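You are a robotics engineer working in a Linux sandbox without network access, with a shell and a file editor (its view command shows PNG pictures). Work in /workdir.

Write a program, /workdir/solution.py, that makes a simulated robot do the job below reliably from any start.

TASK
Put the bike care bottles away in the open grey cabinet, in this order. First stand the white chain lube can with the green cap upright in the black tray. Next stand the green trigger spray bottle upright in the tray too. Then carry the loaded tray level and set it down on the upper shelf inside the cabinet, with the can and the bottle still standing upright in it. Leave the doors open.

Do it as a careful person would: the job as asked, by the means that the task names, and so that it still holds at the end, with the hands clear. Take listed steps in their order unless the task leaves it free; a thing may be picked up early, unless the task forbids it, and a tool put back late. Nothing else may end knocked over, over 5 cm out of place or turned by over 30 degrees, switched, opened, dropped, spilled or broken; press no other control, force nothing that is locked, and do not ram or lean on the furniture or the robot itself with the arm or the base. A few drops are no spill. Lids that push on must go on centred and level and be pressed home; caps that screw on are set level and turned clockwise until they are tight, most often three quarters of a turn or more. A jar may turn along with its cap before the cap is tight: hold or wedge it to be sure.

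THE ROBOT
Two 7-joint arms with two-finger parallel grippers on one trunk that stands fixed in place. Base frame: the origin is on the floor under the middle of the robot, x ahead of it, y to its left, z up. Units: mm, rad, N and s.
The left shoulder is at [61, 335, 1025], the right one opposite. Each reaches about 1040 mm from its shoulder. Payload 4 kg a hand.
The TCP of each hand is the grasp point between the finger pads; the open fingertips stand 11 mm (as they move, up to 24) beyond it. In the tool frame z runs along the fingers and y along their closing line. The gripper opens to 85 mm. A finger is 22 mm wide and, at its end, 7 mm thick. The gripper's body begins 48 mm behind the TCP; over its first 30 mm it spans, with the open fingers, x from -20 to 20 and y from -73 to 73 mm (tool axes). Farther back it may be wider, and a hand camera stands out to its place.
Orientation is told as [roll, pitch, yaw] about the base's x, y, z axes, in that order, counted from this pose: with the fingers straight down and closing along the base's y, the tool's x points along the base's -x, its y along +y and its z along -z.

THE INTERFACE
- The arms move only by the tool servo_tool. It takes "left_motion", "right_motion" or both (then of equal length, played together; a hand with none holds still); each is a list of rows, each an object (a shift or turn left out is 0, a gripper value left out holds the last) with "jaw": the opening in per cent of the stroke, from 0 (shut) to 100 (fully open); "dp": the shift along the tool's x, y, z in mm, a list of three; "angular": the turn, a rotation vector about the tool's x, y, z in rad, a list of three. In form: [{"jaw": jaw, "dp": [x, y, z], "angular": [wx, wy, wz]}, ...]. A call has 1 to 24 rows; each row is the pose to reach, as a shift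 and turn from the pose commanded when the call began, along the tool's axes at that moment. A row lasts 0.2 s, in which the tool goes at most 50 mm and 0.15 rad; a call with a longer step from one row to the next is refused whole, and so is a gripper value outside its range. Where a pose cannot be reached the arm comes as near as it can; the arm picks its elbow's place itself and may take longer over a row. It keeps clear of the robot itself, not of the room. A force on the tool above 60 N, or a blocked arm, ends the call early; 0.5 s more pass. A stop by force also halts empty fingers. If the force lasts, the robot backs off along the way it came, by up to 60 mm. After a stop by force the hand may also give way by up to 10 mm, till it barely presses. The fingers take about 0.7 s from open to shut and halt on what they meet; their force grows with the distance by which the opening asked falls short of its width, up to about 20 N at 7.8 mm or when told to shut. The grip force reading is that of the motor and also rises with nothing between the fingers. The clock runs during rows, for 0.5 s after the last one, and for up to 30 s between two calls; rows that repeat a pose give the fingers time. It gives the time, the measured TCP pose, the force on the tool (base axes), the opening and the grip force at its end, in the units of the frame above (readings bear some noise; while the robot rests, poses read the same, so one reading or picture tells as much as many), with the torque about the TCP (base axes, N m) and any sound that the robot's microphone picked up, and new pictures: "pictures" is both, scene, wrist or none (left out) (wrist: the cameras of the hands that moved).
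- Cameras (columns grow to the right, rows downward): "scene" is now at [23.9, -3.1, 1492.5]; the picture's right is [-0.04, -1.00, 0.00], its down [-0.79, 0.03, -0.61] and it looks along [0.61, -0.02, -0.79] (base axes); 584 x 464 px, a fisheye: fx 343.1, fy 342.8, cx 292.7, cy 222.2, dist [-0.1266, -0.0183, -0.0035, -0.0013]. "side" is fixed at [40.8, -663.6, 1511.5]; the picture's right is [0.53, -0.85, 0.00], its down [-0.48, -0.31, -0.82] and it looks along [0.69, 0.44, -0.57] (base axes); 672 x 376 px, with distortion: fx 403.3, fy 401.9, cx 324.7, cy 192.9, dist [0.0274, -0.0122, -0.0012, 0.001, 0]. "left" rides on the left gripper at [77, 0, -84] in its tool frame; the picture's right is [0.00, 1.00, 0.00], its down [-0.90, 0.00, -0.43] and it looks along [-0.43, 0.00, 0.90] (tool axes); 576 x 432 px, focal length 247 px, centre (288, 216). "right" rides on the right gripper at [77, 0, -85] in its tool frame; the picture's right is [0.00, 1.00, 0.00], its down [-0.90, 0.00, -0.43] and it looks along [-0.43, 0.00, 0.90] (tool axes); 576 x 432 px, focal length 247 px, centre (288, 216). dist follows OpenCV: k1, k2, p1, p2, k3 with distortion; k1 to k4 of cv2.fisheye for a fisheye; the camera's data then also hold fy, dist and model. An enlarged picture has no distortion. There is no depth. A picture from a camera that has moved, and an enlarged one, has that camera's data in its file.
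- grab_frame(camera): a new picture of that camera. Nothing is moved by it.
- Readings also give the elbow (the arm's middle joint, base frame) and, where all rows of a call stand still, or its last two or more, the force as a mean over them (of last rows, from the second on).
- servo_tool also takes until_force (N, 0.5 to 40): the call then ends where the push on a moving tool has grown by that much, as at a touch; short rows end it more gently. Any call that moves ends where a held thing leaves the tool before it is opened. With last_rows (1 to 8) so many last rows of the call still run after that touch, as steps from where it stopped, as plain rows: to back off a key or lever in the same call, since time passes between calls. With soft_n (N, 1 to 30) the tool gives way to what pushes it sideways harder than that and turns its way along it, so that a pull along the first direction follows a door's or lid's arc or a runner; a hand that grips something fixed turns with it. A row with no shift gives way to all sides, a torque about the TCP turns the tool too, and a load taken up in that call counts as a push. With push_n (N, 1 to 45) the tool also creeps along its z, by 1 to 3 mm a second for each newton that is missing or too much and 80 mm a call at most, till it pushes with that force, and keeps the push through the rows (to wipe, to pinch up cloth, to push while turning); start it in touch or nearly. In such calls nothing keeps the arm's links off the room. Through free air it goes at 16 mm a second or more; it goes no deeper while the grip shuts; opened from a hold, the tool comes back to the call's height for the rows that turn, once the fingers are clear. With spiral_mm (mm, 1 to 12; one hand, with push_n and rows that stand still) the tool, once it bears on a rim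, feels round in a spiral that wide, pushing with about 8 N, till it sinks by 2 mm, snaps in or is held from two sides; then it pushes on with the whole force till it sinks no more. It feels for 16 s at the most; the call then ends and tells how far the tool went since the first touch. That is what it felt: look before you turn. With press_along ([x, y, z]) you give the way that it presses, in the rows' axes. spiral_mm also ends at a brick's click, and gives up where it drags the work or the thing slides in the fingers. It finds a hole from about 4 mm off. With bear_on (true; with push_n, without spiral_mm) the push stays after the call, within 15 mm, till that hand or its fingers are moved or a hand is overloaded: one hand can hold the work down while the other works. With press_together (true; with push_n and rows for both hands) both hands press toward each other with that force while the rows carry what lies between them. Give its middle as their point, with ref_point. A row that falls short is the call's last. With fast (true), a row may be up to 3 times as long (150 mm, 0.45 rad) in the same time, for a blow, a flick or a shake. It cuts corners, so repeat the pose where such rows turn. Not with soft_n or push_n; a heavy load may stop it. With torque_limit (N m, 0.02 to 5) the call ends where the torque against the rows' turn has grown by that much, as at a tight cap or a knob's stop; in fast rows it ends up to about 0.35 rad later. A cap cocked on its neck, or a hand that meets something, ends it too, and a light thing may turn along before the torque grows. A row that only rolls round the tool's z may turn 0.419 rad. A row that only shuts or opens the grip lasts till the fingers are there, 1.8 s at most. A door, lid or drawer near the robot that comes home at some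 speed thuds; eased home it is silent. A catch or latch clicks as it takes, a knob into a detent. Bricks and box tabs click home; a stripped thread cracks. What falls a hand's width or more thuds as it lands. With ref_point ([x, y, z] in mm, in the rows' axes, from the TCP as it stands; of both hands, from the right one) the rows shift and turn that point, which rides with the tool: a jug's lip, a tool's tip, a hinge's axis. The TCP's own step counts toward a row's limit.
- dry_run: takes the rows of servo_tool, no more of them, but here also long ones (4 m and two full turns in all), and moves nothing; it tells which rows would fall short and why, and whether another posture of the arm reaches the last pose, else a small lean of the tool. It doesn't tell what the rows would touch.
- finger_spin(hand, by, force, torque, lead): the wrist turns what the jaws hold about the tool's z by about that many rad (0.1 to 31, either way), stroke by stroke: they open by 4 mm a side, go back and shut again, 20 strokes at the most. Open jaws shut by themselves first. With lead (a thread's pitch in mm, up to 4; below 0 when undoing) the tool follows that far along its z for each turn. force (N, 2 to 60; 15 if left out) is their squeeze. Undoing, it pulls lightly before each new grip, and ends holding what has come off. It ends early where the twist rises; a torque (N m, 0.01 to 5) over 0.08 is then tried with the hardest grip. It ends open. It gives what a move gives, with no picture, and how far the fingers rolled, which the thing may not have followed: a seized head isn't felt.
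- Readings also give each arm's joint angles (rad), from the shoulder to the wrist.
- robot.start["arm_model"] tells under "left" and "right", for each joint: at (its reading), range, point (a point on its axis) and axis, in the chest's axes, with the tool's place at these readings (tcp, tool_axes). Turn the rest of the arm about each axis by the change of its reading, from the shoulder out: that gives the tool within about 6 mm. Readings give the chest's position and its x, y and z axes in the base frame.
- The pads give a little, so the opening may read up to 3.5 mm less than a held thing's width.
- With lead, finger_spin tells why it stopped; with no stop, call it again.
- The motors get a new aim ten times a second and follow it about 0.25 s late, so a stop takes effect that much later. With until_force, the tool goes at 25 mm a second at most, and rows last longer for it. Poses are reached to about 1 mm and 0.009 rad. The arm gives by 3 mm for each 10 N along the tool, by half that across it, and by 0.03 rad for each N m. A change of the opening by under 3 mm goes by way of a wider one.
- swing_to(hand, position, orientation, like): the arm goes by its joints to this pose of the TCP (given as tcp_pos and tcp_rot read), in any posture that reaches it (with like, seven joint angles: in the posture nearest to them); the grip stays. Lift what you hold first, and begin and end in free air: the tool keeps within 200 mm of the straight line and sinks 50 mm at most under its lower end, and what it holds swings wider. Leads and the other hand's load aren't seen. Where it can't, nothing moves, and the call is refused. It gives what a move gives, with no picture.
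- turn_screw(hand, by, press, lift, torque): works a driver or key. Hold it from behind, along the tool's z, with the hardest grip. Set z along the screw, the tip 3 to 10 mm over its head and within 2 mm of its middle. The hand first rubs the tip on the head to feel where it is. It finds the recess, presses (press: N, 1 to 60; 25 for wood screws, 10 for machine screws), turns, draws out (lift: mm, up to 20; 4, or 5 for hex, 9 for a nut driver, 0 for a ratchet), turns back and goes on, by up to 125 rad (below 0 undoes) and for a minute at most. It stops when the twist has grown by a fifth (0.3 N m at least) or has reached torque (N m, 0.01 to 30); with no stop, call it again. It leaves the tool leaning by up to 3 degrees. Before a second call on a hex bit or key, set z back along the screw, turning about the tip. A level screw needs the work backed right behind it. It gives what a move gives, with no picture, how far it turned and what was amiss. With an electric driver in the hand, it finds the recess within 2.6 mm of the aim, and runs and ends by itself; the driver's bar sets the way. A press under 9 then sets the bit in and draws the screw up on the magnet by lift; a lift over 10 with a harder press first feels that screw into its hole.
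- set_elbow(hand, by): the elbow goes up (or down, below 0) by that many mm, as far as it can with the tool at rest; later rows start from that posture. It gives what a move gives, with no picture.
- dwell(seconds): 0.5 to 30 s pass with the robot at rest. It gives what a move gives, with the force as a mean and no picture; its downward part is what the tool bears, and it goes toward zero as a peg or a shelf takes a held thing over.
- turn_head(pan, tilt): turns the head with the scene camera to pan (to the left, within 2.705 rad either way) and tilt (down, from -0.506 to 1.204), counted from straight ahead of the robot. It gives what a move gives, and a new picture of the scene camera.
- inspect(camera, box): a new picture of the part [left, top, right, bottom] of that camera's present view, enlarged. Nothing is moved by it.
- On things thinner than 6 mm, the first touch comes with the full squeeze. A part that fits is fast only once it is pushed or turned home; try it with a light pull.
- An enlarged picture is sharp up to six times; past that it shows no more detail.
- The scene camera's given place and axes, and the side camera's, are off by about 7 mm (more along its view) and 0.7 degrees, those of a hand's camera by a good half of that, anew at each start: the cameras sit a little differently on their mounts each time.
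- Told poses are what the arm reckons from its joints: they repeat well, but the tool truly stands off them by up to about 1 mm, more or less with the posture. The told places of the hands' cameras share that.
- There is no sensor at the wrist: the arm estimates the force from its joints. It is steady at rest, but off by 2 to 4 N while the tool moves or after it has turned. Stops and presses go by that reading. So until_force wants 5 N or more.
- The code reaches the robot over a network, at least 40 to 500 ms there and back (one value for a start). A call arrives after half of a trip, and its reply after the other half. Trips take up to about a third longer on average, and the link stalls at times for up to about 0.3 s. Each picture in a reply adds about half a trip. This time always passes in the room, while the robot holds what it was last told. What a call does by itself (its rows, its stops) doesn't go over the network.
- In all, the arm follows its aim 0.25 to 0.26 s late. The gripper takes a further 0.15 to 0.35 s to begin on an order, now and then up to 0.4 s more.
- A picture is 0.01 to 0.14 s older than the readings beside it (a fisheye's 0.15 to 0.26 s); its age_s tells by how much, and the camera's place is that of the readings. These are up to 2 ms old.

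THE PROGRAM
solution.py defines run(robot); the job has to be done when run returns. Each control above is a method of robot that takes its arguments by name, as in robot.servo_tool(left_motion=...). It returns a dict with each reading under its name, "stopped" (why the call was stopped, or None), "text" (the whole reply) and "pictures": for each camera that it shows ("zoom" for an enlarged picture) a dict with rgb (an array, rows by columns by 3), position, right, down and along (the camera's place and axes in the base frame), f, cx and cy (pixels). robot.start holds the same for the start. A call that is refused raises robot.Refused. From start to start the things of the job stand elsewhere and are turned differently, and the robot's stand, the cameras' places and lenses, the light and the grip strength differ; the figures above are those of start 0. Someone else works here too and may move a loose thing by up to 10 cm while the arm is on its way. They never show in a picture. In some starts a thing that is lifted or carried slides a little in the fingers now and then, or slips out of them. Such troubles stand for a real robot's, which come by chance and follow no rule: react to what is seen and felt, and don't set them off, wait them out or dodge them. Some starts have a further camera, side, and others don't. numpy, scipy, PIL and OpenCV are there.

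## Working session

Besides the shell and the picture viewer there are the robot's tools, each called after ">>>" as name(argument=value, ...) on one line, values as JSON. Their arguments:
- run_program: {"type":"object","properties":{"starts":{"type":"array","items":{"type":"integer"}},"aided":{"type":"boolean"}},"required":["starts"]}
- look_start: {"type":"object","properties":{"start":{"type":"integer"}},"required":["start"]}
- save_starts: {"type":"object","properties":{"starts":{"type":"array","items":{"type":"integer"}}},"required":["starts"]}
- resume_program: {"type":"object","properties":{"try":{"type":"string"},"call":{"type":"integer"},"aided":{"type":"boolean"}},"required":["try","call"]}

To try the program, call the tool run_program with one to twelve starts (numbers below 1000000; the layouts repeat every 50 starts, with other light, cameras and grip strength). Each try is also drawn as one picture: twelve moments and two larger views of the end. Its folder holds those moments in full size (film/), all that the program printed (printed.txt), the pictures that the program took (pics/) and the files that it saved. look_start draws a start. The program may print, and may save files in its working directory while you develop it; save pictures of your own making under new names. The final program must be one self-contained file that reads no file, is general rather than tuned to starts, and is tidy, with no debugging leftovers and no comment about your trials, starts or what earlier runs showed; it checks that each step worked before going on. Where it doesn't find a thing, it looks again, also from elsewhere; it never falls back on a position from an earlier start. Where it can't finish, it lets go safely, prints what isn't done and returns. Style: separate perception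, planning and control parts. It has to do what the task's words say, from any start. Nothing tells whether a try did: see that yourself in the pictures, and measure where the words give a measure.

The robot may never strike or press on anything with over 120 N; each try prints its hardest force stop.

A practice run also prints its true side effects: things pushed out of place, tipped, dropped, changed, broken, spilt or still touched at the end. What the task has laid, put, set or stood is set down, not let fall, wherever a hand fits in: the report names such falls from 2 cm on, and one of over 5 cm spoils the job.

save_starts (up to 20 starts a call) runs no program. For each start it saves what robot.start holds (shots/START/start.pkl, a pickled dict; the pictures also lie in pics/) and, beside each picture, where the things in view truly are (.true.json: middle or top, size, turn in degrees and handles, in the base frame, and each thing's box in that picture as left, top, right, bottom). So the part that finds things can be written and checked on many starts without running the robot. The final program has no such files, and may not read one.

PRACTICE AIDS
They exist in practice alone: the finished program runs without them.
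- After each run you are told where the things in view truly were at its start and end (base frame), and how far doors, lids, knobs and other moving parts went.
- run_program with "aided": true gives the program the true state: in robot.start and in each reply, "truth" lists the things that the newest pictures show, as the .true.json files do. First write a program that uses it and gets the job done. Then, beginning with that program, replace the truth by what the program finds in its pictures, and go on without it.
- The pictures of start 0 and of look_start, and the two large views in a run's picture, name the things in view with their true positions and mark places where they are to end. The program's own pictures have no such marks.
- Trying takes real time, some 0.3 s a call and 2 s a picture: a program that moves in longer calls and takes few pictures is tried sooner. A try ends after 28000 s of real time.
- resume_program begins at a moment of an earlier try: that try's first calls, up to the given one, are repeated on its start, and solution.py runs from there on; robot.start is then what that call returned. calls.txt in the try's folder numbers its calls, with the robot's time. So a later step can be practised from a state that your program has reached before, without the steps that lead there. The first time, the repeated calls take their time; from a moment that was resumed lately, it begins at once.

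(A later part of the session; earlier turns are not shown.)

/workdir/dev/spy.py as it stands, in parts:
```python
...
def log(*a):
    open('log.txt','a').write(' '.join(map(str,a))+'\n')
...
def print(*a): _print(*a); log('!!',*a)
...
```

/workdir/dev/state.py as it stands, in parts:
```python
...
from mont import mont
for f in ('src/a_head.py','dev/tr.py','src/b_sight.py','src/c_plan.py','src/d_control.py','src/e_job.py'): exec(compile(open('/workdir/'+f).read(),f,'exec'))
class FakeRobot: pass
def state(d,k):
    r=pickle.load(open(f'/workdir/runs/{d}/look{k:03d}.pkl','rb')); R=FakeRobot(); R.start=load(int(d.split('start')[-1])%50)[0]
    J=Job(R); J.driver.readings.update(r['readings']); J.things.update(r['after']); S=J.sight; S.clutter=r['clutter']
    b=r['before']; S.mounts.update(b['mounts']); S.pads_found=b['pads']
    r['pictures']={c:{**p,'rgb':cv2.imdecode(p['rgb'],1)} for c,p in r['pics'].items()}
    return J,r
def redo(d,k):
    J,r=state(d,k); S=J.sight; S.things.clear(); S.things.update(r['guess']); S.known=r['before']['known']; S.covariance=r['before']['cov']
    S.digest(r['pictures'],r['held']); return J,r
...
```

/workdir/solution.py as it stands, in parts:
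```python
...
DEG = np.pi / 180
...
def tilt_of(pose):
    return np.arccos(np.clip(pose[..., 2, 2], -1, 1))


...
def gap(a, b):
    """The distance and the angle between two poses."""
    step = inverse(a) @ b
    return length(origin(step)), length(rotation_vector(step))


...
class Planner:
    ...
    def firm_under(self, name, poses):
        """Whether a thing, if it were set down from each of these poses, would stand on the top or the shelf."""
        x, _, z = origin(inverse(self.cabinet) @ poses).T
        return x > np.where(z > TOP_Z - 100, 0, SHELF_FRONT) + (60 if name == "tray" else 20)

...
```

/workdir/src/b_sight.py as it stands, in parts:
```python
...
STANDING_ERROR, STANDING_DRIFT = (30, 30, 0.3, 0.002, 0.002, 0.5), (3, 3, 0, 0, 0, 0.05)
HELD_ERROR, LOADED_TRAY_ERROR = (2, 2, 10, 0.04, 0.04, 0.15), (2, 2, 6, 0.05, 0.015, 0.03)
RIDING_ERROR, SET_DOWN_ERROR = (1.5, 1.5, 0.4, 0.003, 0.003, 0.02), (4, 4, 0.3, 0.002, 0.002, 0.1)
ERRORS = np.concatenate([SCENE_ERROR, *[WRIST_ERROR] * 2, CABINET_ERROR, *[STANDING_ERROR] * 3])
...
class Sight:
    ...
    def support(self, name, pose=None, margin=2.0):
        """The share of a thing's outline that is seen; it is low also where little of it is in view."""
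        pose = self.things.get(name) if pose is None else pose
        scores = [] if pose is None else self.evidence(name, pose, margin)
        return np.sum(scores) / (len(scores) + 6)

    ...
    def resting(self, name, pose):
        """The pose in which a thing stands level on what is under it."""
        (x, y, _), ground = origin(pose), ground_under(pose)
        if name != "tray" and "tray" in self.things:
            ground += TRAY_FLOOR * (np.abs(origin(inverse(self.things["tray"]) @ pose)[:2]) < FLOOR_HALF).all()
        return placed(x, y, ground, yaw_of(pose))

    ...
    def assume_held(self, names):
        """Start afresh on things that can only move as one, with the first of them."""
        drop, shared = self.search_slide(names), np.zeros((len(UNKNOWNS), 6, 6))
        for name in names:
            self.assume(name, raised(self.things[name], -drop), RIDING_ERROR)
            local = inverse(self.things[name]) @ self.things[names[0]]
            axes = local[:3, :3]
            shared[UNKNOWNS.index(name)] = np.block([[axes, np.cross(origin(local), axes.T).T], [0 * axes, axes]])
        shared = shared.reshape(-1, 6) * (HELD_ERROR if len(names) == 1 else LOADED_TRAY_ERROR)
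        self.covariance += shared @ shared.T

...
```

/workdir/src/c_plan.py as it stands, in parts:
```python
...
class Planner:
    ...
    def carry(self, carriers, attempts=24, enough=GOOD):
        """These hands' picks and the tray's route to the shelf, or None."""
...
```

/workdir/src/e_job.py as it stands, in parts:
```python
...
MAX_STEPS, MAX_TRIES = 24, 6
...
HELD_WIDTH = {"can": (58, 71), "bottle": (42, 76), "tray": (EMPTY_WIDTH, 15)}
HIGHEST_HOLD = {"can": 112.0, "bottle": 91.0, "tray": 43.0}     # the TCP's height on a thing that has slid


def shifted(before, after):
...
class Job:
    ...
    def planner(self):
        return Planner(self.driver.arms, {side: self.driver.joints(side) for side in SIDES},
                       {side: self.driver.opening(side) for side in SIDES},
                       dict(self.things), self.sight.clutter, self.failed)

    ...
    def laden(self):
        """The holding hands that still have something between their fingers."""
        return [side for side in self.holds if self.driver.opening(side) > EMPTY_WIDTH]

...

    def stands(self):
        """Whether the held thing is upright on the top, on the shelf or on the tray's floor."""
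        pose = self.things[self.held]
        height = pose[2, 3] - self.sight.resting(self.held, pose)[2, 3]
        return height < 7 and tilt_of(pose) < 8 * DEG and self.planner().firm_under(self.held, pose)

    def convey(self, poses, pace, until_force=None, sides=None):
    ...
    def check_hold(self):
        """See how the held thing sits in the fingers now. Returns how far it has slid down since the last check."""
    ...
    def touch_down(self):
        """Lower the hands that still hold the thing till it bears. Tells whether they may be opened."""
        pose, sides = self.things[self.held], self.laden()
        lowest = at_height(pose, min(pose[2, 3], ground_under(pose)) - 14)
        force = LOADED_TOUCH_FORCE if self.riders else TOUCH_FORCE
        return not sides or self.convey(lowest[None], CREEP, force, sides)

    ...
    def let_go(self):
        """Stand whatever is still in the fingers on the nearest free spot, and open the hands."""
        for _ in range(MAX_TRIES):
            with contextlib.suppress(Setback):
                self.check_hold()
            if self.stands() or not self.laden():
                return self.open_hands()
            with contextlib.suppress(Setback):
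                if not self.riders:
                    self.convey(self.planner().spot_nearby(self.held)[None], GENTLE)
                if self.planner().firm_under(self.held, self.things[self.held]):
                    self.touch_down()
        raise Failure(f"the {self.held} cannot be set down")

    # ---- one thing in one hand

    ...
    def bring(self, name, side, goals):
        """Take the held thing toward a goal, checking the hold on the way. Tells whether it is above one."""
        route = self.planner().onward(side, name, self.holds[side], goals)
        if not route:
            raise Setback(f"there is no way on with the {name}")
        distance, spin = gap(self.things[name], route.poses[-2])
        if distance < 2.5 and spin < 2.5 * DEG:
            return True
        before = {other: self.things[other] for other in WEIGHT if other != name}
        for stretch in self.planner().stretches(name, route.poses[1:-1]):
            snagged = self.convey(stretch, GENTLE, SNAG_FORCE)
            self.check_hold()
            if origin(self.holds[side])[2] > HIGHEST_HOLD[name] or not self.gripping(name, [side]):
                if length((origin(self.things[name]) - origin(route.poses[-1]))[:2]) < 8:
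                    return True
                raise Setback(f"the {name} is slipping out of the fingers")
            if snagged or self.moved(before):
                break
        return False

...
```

View /workdir/v/o1.png

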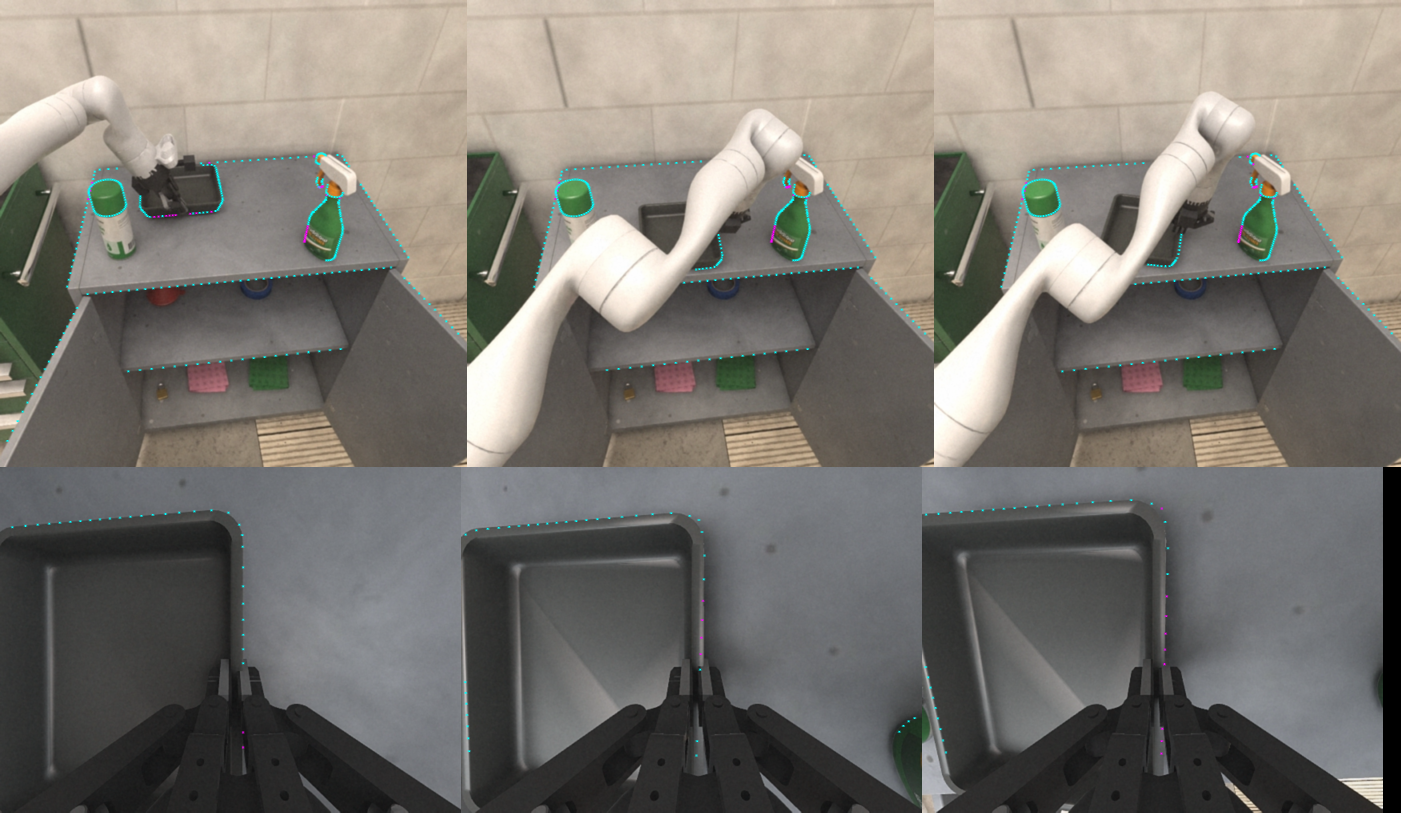

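```bash
cd /workdir && python - <<'E'
import re,glob,collections
import numpy as np
rows=collections.defaultdict(list); carry=collections.defaultdict(list)
for f in sorted(glob.glob('runs/04[0-9]*/log.txt')):
    L=open(f).read().split('\n'); last=None
    for l in L:
        m=re.findall(r'(tra|can|bot)\*\((\S+) (\S+) (\S+) (\S+) t(\d+)\)',l)
        if len(m)==1:
            last=m[0]; carry[last[0]].append(int(last[5]))
        elif m: last=None
        if l.startswith('> release') and last:
            rows[last[0]].append((int(last[3]),int(last[5]))); last=None
for n,v in rows.items():
    v=np.array(v); print(n,'at release: z',sorted(collections.Counter(v[:,0].tolist()).items()),'tilt',sorted(collections.Counter(v[:,1].tolist()).items()))
    print('   tilt in all held looks',sorted(collections.Counter(carry[n]).items()))
E
cut -c1-190 runs/049_start182/log.txt | tail -32; tail -12 runs/049_start185/log.txt | cut -c1-190
```

```text
tra at release: z [(898, 2), (899, 7), (900, 10), (901, 8), (902, 4), (903, 4), (904, 3), (905, 2)] tilt [(0, 6), (1, 30), (2, 3), (3, 1)]
   tilt in all held looks [(0, 38), (1, 113), (2, 20), (3, 2), (4, 2)]
can at release: z [(903, 1), (904, 30), (905, 21), (906, 1)] tilt [(0, 45), (1, 8)]
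   tilt in all held looks [(0, 217), (1, 82), (2, 3), (8, 2)]
bot at release: z [(900, 1), (904, 19), (905, 31), (906, 2)] tilt [(0, 37), (1, 15), (3, 1)]
   tilt in all held looks [(0, 244), (1, 97), (2, 9), (3, 3), (4, 2), (6, 2)]
 33 t268 0.3s w 85 85 cab(539 -119 -0 0 t0) 0.90 tra(106 -102 900 14 t0) 0.93 can(153 -91 904 -0 t0) 0.95 bot(161 -320 901 -112 t0) 0.93
 34 t272 0.3s w 85 85 cab(539 -119 -0 0 t0) 0.90 tra(106 -102 900 15 t0) 0.94 can(152 -91 904 -0 t0) 0.95 bot(160 -320 901 -112 t0) 0.88
 35 t277 0.3s w 85 66 cab(539 -119 -0 0 t0) 0.90 tra(106 -102 900 15 t0) 0.94 can(152 -91 904 -0 t0) 0.93 bot*(162 -319 920 -119 t2) 0.88
 36 t284 0.3s w 85 63 cab(539 -119 -0 0 t0) 0.89 tra(106 -102 900 15 t0) 0.94 can(151 -90 904 -0 t0) 0.96 bot*(110 -225 947 -144 t2) 0.88
 37 t288 0.4s w 85 63 cab(539 -119 -0 0 t0) 0.89 tra(106 -101 900 15 t0) 0.91 can(151 -90 904 -0 t0) 0.96 bot*(99 -205 948 -146 t1) 0.89
 38 t296 0.2s w 85 63 cab(539 -119 -0 0 t0) 0.88 tra(106 -101 900 15 t0) 0.95 can(151 -91 904 -0 t0) 0.95 bot*(71 -112 948 -164 t0) 0.84
 39 t304 0.2s w 85 63 cab(539 -119 -0 -0 t0) 0.89 tra(107 -101 900 15 t0) 0.95 can(151 -91 904 -0 t0) 0.94 bot*(71 -112 904 -165 t0) 0.87
> release
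> survey
 40 t322 0.3s w 85 85 cab(539 -118 -0 -0 t0) 0.92 tra(106 -101 900 14 t0) 0.89 can(152 -91 904 -0 t0) 0.95 bot(72 -113 904 -167 t0) 0.88
> carry_tray
   carry 8.0s ('0.65', '(133 -40 482 -0 t0)')
 41 t345 0.2s w 26 85 cab(539 -119 -0 -0 t0) 0.93 tra(106 -101 900 15 t0) 0.84 can(152 -91 904 -0 t0) 0.91 bot(72 -113 904 -167 t0) 0.80
 42 t349 0.2s w 26 85 cab(539 -119 -0 -0 t0) 0.94 tra(106 -101 900 15 t0) 0.82 can(152 -91 904 -0 t0) 0.91 bot(72 -113 904 -167 t0) 0.82
 43 t352 0.3s w 26 85 cab(539 -119 -0 -0 t0) 0.94 tra(106 -100 900 15 t0) 0.81 can(151 -90 904 -0 t0) 0.91 bot(71 -113 904 -167 t0) 0.86
 44 t363 0.4s w 26 26 cab(539 -119 -0 -0 t0) 0.94 tra(105 -100 900 15 t0) 0.78 can(150 -90 904 -0 t0) 0.54 bot(71 -113 904 -166 t0) 0.87
 45 t367 0.2s w 26 26 cab(539 -118 -0 -0 t0) 0.93 tra(106 -101 900 15 t0) 0.79 can(150 -90 904 -0 t0) 0.91 bot(71 -113 904 -166 t0) 0.82
 46 t370 0.2s w 26 26 cab(539 -118 -0 -0 t0) 0.93 tra(106 -101 900 15 t0) 0.74 can(151 -90 904 -0 t0) 0.78 bot(71 -113 904 -167 t0) 0.84
> take tray
 47 t374 0.4s w 26 26 cab(539 -118 -0 -0 t0) 0.93 tra(106 -101 900 14 t0) 0.85 can(151 -91 904 -0 t0) 0.00 bot(72 -114 904 -167 t0) 0.90
 48 t377 0.4s w 26 26 cab(539 -118 -0 -0 t0) 0.92 tra(106 -101 900 15 t0) 0.81 can(152 -90 904 -0 t0) 0.62 bot(72 -114 904 -167 t0) 0.87
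 49 t382 0.3s w 5 6 cab(539 -118 -0 -0 t0) 0.92 tra*(105 -102 914 15 t1) 0.84 can*(151 -90 918 -0 t1) 0.00 bot*(72 -114 918 -167 t1) 0.85
> bear
 50 t387 0.4s w 7 4 cab(538 -118 -0 -0 t0) 0.84 tra*(-104 52 921 -21 t4) 0.75 can*(-60 34 924 -36 t4) 0.88 bot*(-137 60 925 157 t4) 0.78
!!    slid tray 5 look 50
 51 t392 0.6s w 7 4 cab(538 -118 -0 0 t0) 0.88 tra*(-136 81 739 -30 t1) 0.58 can*(-92 55 742 -45 t1) 0.73 bot*(-166 94 744 149 t1) 0.65
 52 t398 0.6s w 6 5 cab(538 -118 -0 0 t0) 0.89 tra*(-69 -5 552 -10 t2) 0.71 can*(-21 -13 556 -25 t2) 0.87 bot*(-102 -2 556 169 t2) 0.68
> release
 53 t410 0.3s w 26 26 cab(538 -118 -0 0 t0) 0.92 tra(137 -40 482 -1 t0) 0.78 can(184 -43 486 -15 t0) 0.65 bot(102 -43 486 178 t0) 0.62
> withdraw
 54 t416 0.2s w 26 26 cab(538 -118 -0 -0 t0) 0.90 tra(138 -41 482 -1 t0) 0.70 can(186 -43 486 -15 t0) 0.64 bot(103 -43 486 178 t0) 0.65
!! The loaded tray stands on the upper shelf.
 46 t278 0.2s w 26 26 cab(538 -169 -0 0 t0) 0.92 tra(102 58 901 15 t0) 0.85 bot(67 51 904 4 t0) 0.86 can(148 71 904 -1 t0) 0.77
 47 t280 0.2s w 26 26 cab(538 -169 -0 0 t0) 0.92 tra(102 58 901 15 t0) 0.83 bot(67 50 904 4 t0) 0.82 can(148 71 904 -1 t0) 0.80
 48 t284 0.3s w 6 7 cab(538 -169 -0 0 t0) 0.93 tra*(102 57 916 14 t1) 0.88 bot*(67 49 920 4 t1) 0.83 can*(148 69 920 -1 t1) 0.74
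> bear
 49 t289 0.3s w 5 7 cab(538 -169 -0 0 t0) 0.86 tra*(-153 76 849 47 t1) 0.57 bot*(-179 52 854 36 t1) 0.78 can*(-120 112 852 31 t1) 0.66
!!    slid tray 6 look 49
 50 t293 0.6s w 5 6 cab(538 -169 -0 0 t0) 0.91 tra*(-100 35 582 27 t0) 0.51 bot*(-131 20 586 15 t1) 0.63 can*(-56 57 586 11 t1) 0.86
> release
 51 t304 0.2s w 26 26 cab(538 -169 -0 0 t0) 0.93 tra(136 -39 482 -2 t0) 0.71 bot(100 -37 486 -8 t0) 0.59 can(183 -40 486 -17 t0) 0.60
> withdraw
 52 t309 0.2s w 26 26 cab(537 -169 -0 0 t0) 0.91 tra(135 -39 483 -2 t0) 0.81 bot(99 -37 486 -9 t0) 0.60 can(184 -40 486 -17 t0) 0.48
!! The loaded tray stands on the upper shelf.
```

View /workdir/runs/049_start182/film.png

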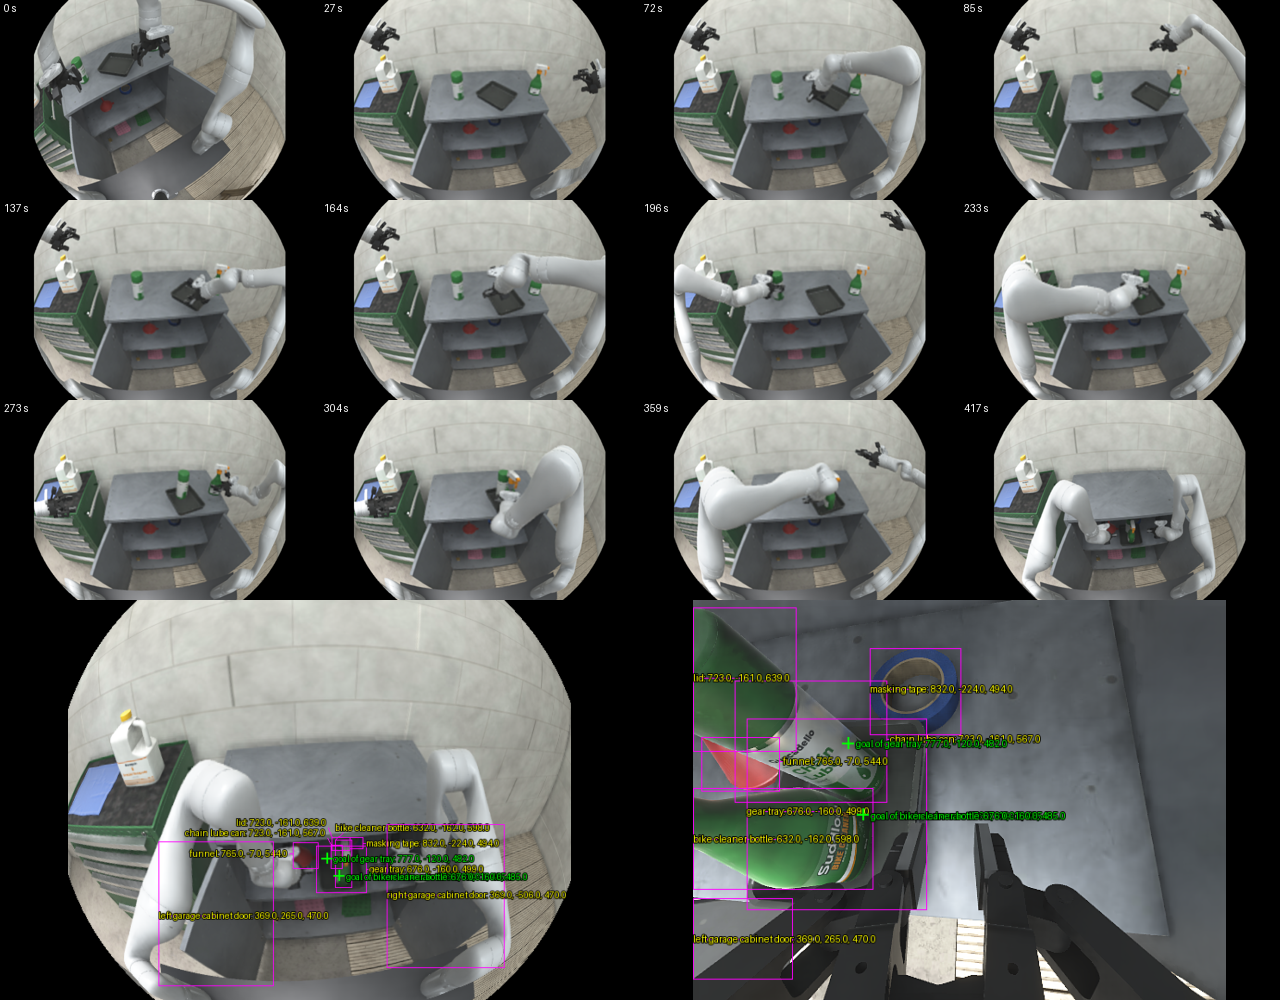

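```bash
cd /workdir && rm -rf dev/src_049 && cp -r src dev/src_049 && python - <<'E'
import re
def sub(f,a,b):
    s=open(f).read(); assert s.count(a)==1,(f,a,s.count(a)); open(f,'w').write(s.replace(a,b))
J='src/e_job.py'; S='src/b_sight.py'
sub(J,'''HIGHEST_HOLD = {"can": 112.0, "bottle": 91.0, "tray": 43.0}     # the TCP's height on a thing that has slid
''','''HIGHEST_HOLD = {"can": 112.0, "bottle": 91.0, "tray": 43.0}     # the TCP's height on a thing that has slid
AIM = {"can": (2.5, 2.5 * DEG), "bottle": (2.5, 2.5 * DEG), "tray": (8.0, 4 * DEG)}     # near enough to a goal
''')
sub(J,'''    def stands(self):
        """Whether the held thing is upright on the top, on the shelf or on the tray's floor."""
        pose = self.things[self.held]
        height = pose[2, 3] - self.sight.resting(self.held, pose)[2, 3]
        return height < 7 and tilt_of(pose) < 8 * DEG and self.planner().firm_under(self.held, pose)
''','''    def stands(self, felt):
        """Whether the held thing is upright on firm ground; it may seem a little higher if the ground was felt."""
        pose = self.things[self.held]
        height = pose[2, 3] - self.sight.resting(self.held, pose)[2, 3]
        return height < (15 if felt else 7) and tilt_of(pose) < 8 * DEG and self.planner().firm_under(self.held, pose)
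''')
sub(J,'''open the hands."""
        for _ in range(MAX_TRIES):
            with contextlib.suppress(Setback):
                self.check_hold()
            if self.stands() or not self.laden():
''','''open the hands."""
        felt = False
        for _ in range(MAX_TRIES):
            with contextlib.suppress(Setback):
                self.check_hold()
            if self.stands(felt) or not self.laden():
''')
sub(J,'''                    self.touch_down()
        raise Failure''','''                    felt = self.touch_down()
        raise Failure''')
sub(J,'''                self.touch_down()
                self.check_hold()
                if self.stands():
''','''                felt = self.touch_down() and name == "tray"         # the others may meet its rim, or each other
                self.check_hold()
                if self.stands(felt):
''')
sub(J,'''        distance, spin = gap(self.things[name], route.poses[-2])
        if distance < 2.5 and spin < 2.5 * DEG:
''','''        if np.less(gap(self.things[name], route.poses[-2]), AIM[name]).all():
''')
sub(S,'''HELD_ERROR, LOADED_TRAY_ERROR = (2, 2, 10, 0.04, 0.04, 0.15), (2, 2, 6, 0.05, 0.015, 0.03)
''','''HELD_ERROR = (2, 2, 10, 0.04, 0.04, 0.15)
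EMPTY_TRAY_ERROR, LOADED_TRAY_ERROR = (2, 2, 5, 0.012, 0.012, 0.05), (2, 2, 6, 0.05, 0.015, 0.03)
''')
sub(S,'''        shared = shared.reshape(-1, 6) * (HELD_ERROR if len(names) == 1 else LOADED_TRAY_ERROR)
''','''        error = LOADED_TRAY_ERROR if len(names) > 1 else EMPTY_TRAY_ERROR if names[0] == "tray" else HELD_ERROR
        shared = shared.reshape(-1, 6) * error
''')
E
./mk.sh; awk 'length>120' solution.py | head -3; cat dev/state.py | head -60
```

```text
    pics={c:{**p,'rgb':cv2.imencode('.jpg',p['rgb'],[cv2.IMWRITE_JPEG_QUALITY,97,cv2.IMWRITE_JPEG_SAMPLING_FACTOR,cv2.IMWRITE_JPEG_SAMPLING_FACTOR_444])[1]} for c,p in pictures.items()}
    pickle.dump(dict(pics=pics,guess=guess,after=dict(self.things),held=list(held),before=before,clutter=self.clutter,readings={k:v for k,v in d.readings.items() if k not in('pictures','text','truth')}),open('look%03d.pkl'%len(LOG),'wb'))
    log('%3d t%.0f %.1fs'%(len(LOG),d.readings['t'],time.process_time()-t),'w %.0f %.0f'%(d.opening('left'),d.opening('right')),*['%s%s%s %.2f'%(n[:3],'*' if n in held else '',desc(self.things[n],C if n!='cabinet' else np.eye(4)),self.support(n)) for n in self.things])
import sys,os; sys.path.insert(0,'/workdir')
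from mont import mont
for f in ('src/a_head.py','dev/tr.py','src/b_sight.py','src/c_plan.py','src/d_control.py','src/e_job.py'): exec(compile(open('/workdir/'+f).read(),f,'exec'))
class FakeRobot: pass
def state(d,k):
    r=pickle.load(open(f'/workdir/runs/{d}/look{k:03d}.pkl','rb')); R=FakeRobot(); R.start=load(int(d.split('start')[-1])%50)[0]
    J=Job(R); J.driver.readings.update(r['readings']); J.things.update(r['after']); S=J.sight; S.clutter=r['clutter']
    b=r['before']; S.mounts.update(b['mounts']); S.pads_found=b['pads']
    r['pictures']={c:{**p,'rgb':cv2.imdecode(p['rgb'],1)} for c,p in r['pics'].items()}
    return J,r
def redo(d,k):
    J,r=state(d,k); S=J.sight; S.things.clear(); S.things.update(r['guess']); S.known=r['before']['known']; S.covariance=r['before']['cov']
    S.digest(r['pictures'],r['held']); return J,r
exec('def overlay'+open('/workdir/dev/replay.py').read().split('def overlay')[1].split('def err')[0])
```

```bash
cd /workdir && cat > /tmp/rt.py <<'E'
exec(open('/workdir/dev/state.py').read())
import glob,re
rows=[]
for f in sorted(glob.glob('/workdir/runs/04[789]*/log.txt')):
    d=f.split('/')[-2]
    for l in open(f):
        if 'tra*' in l and 'can*' not in l:
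            k=int(l.split()[0])
            try: J,r=redo(d,k)
            except FileNotFoundError: continue
            g,o,n=r['guess']['tray'],r['after']['tray'],J.things['tray']
            rows.append((d,k,g[2,3]-o[2,3],g[2,3]-n[2,3],gap(g,o)[1]/DEG,gap(g,n)[1]/DEG,J.sight.support('tray',o),J.sight.support('tray')))
A=np.array([r[2:] for r in rows]); print(len(A))
small=np.abs(A[:,0])<9
print('no slide: drop rms old %.2f new %.2f; turn rms old %.2f new %.2f; support %.3f %.3f'%(*np.sqrt((A[small,:4]**2).mean(0)),*A[small,4:].mean(0)))
for r in rows:
    if abs(r[2])>4 or abs(r[3])>4 or r[4]>2.5: print('%s %d drop %.1f -> %.1f turn %.1f -> %.1f support %.2f -> %.2f'%r)
E
OMP_NUM_THREADS=1 OPENBLAS_NUM_THREADS=1 python /tmp/rt.py
```

```text
129
no slide: drop rms old 1.35 new 1.56; turn rms old 1.04 new 0.62; support 0.855 0.856
047_start152 8 drop 16.9 -> 17.6 turn 1.3 -> 0.5 support 0.81 -> 0.82
047_start155 8 drop 11.2 -> 11.2 turn 0.4 -> 0.3 support 0.91 -> 0.91
048_start162 9 drop 14.3 -> 14.7 turn 0.6 -> 0.5 support 0.84 -> 0.84
048_start168 15 drop 11.4 -> 12.7 turn 1.6 -> 0.7 support 0.76 -> 0.75
048_start169 9 drop 15.1 -> 15.2 turn 1.1 -> 0.6 support 0.92 -> 0.92
049_start177 15 drop -4.7 -> -3.4 turn 2.0 -> 0.3 support 0.74 -> 0.77
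049_start177 16 drop 7.2 -> 12.4 turn 4.5 -> 1.0 support 0.80 -> 0.79
049_start180 9 drop 14.4 -> 15.5 turn 1.2 -> 0.4 support 0.87 -> 0.88
049_start181 9 drop -1.7 -> 0.2 turn 3.7 -> 3.8 support 0.65 -> 0.61
049_start183 15 drop 16.3 -> 16.1 turn 1.3 -> 1.0 support 0.88 -> 0.87
```

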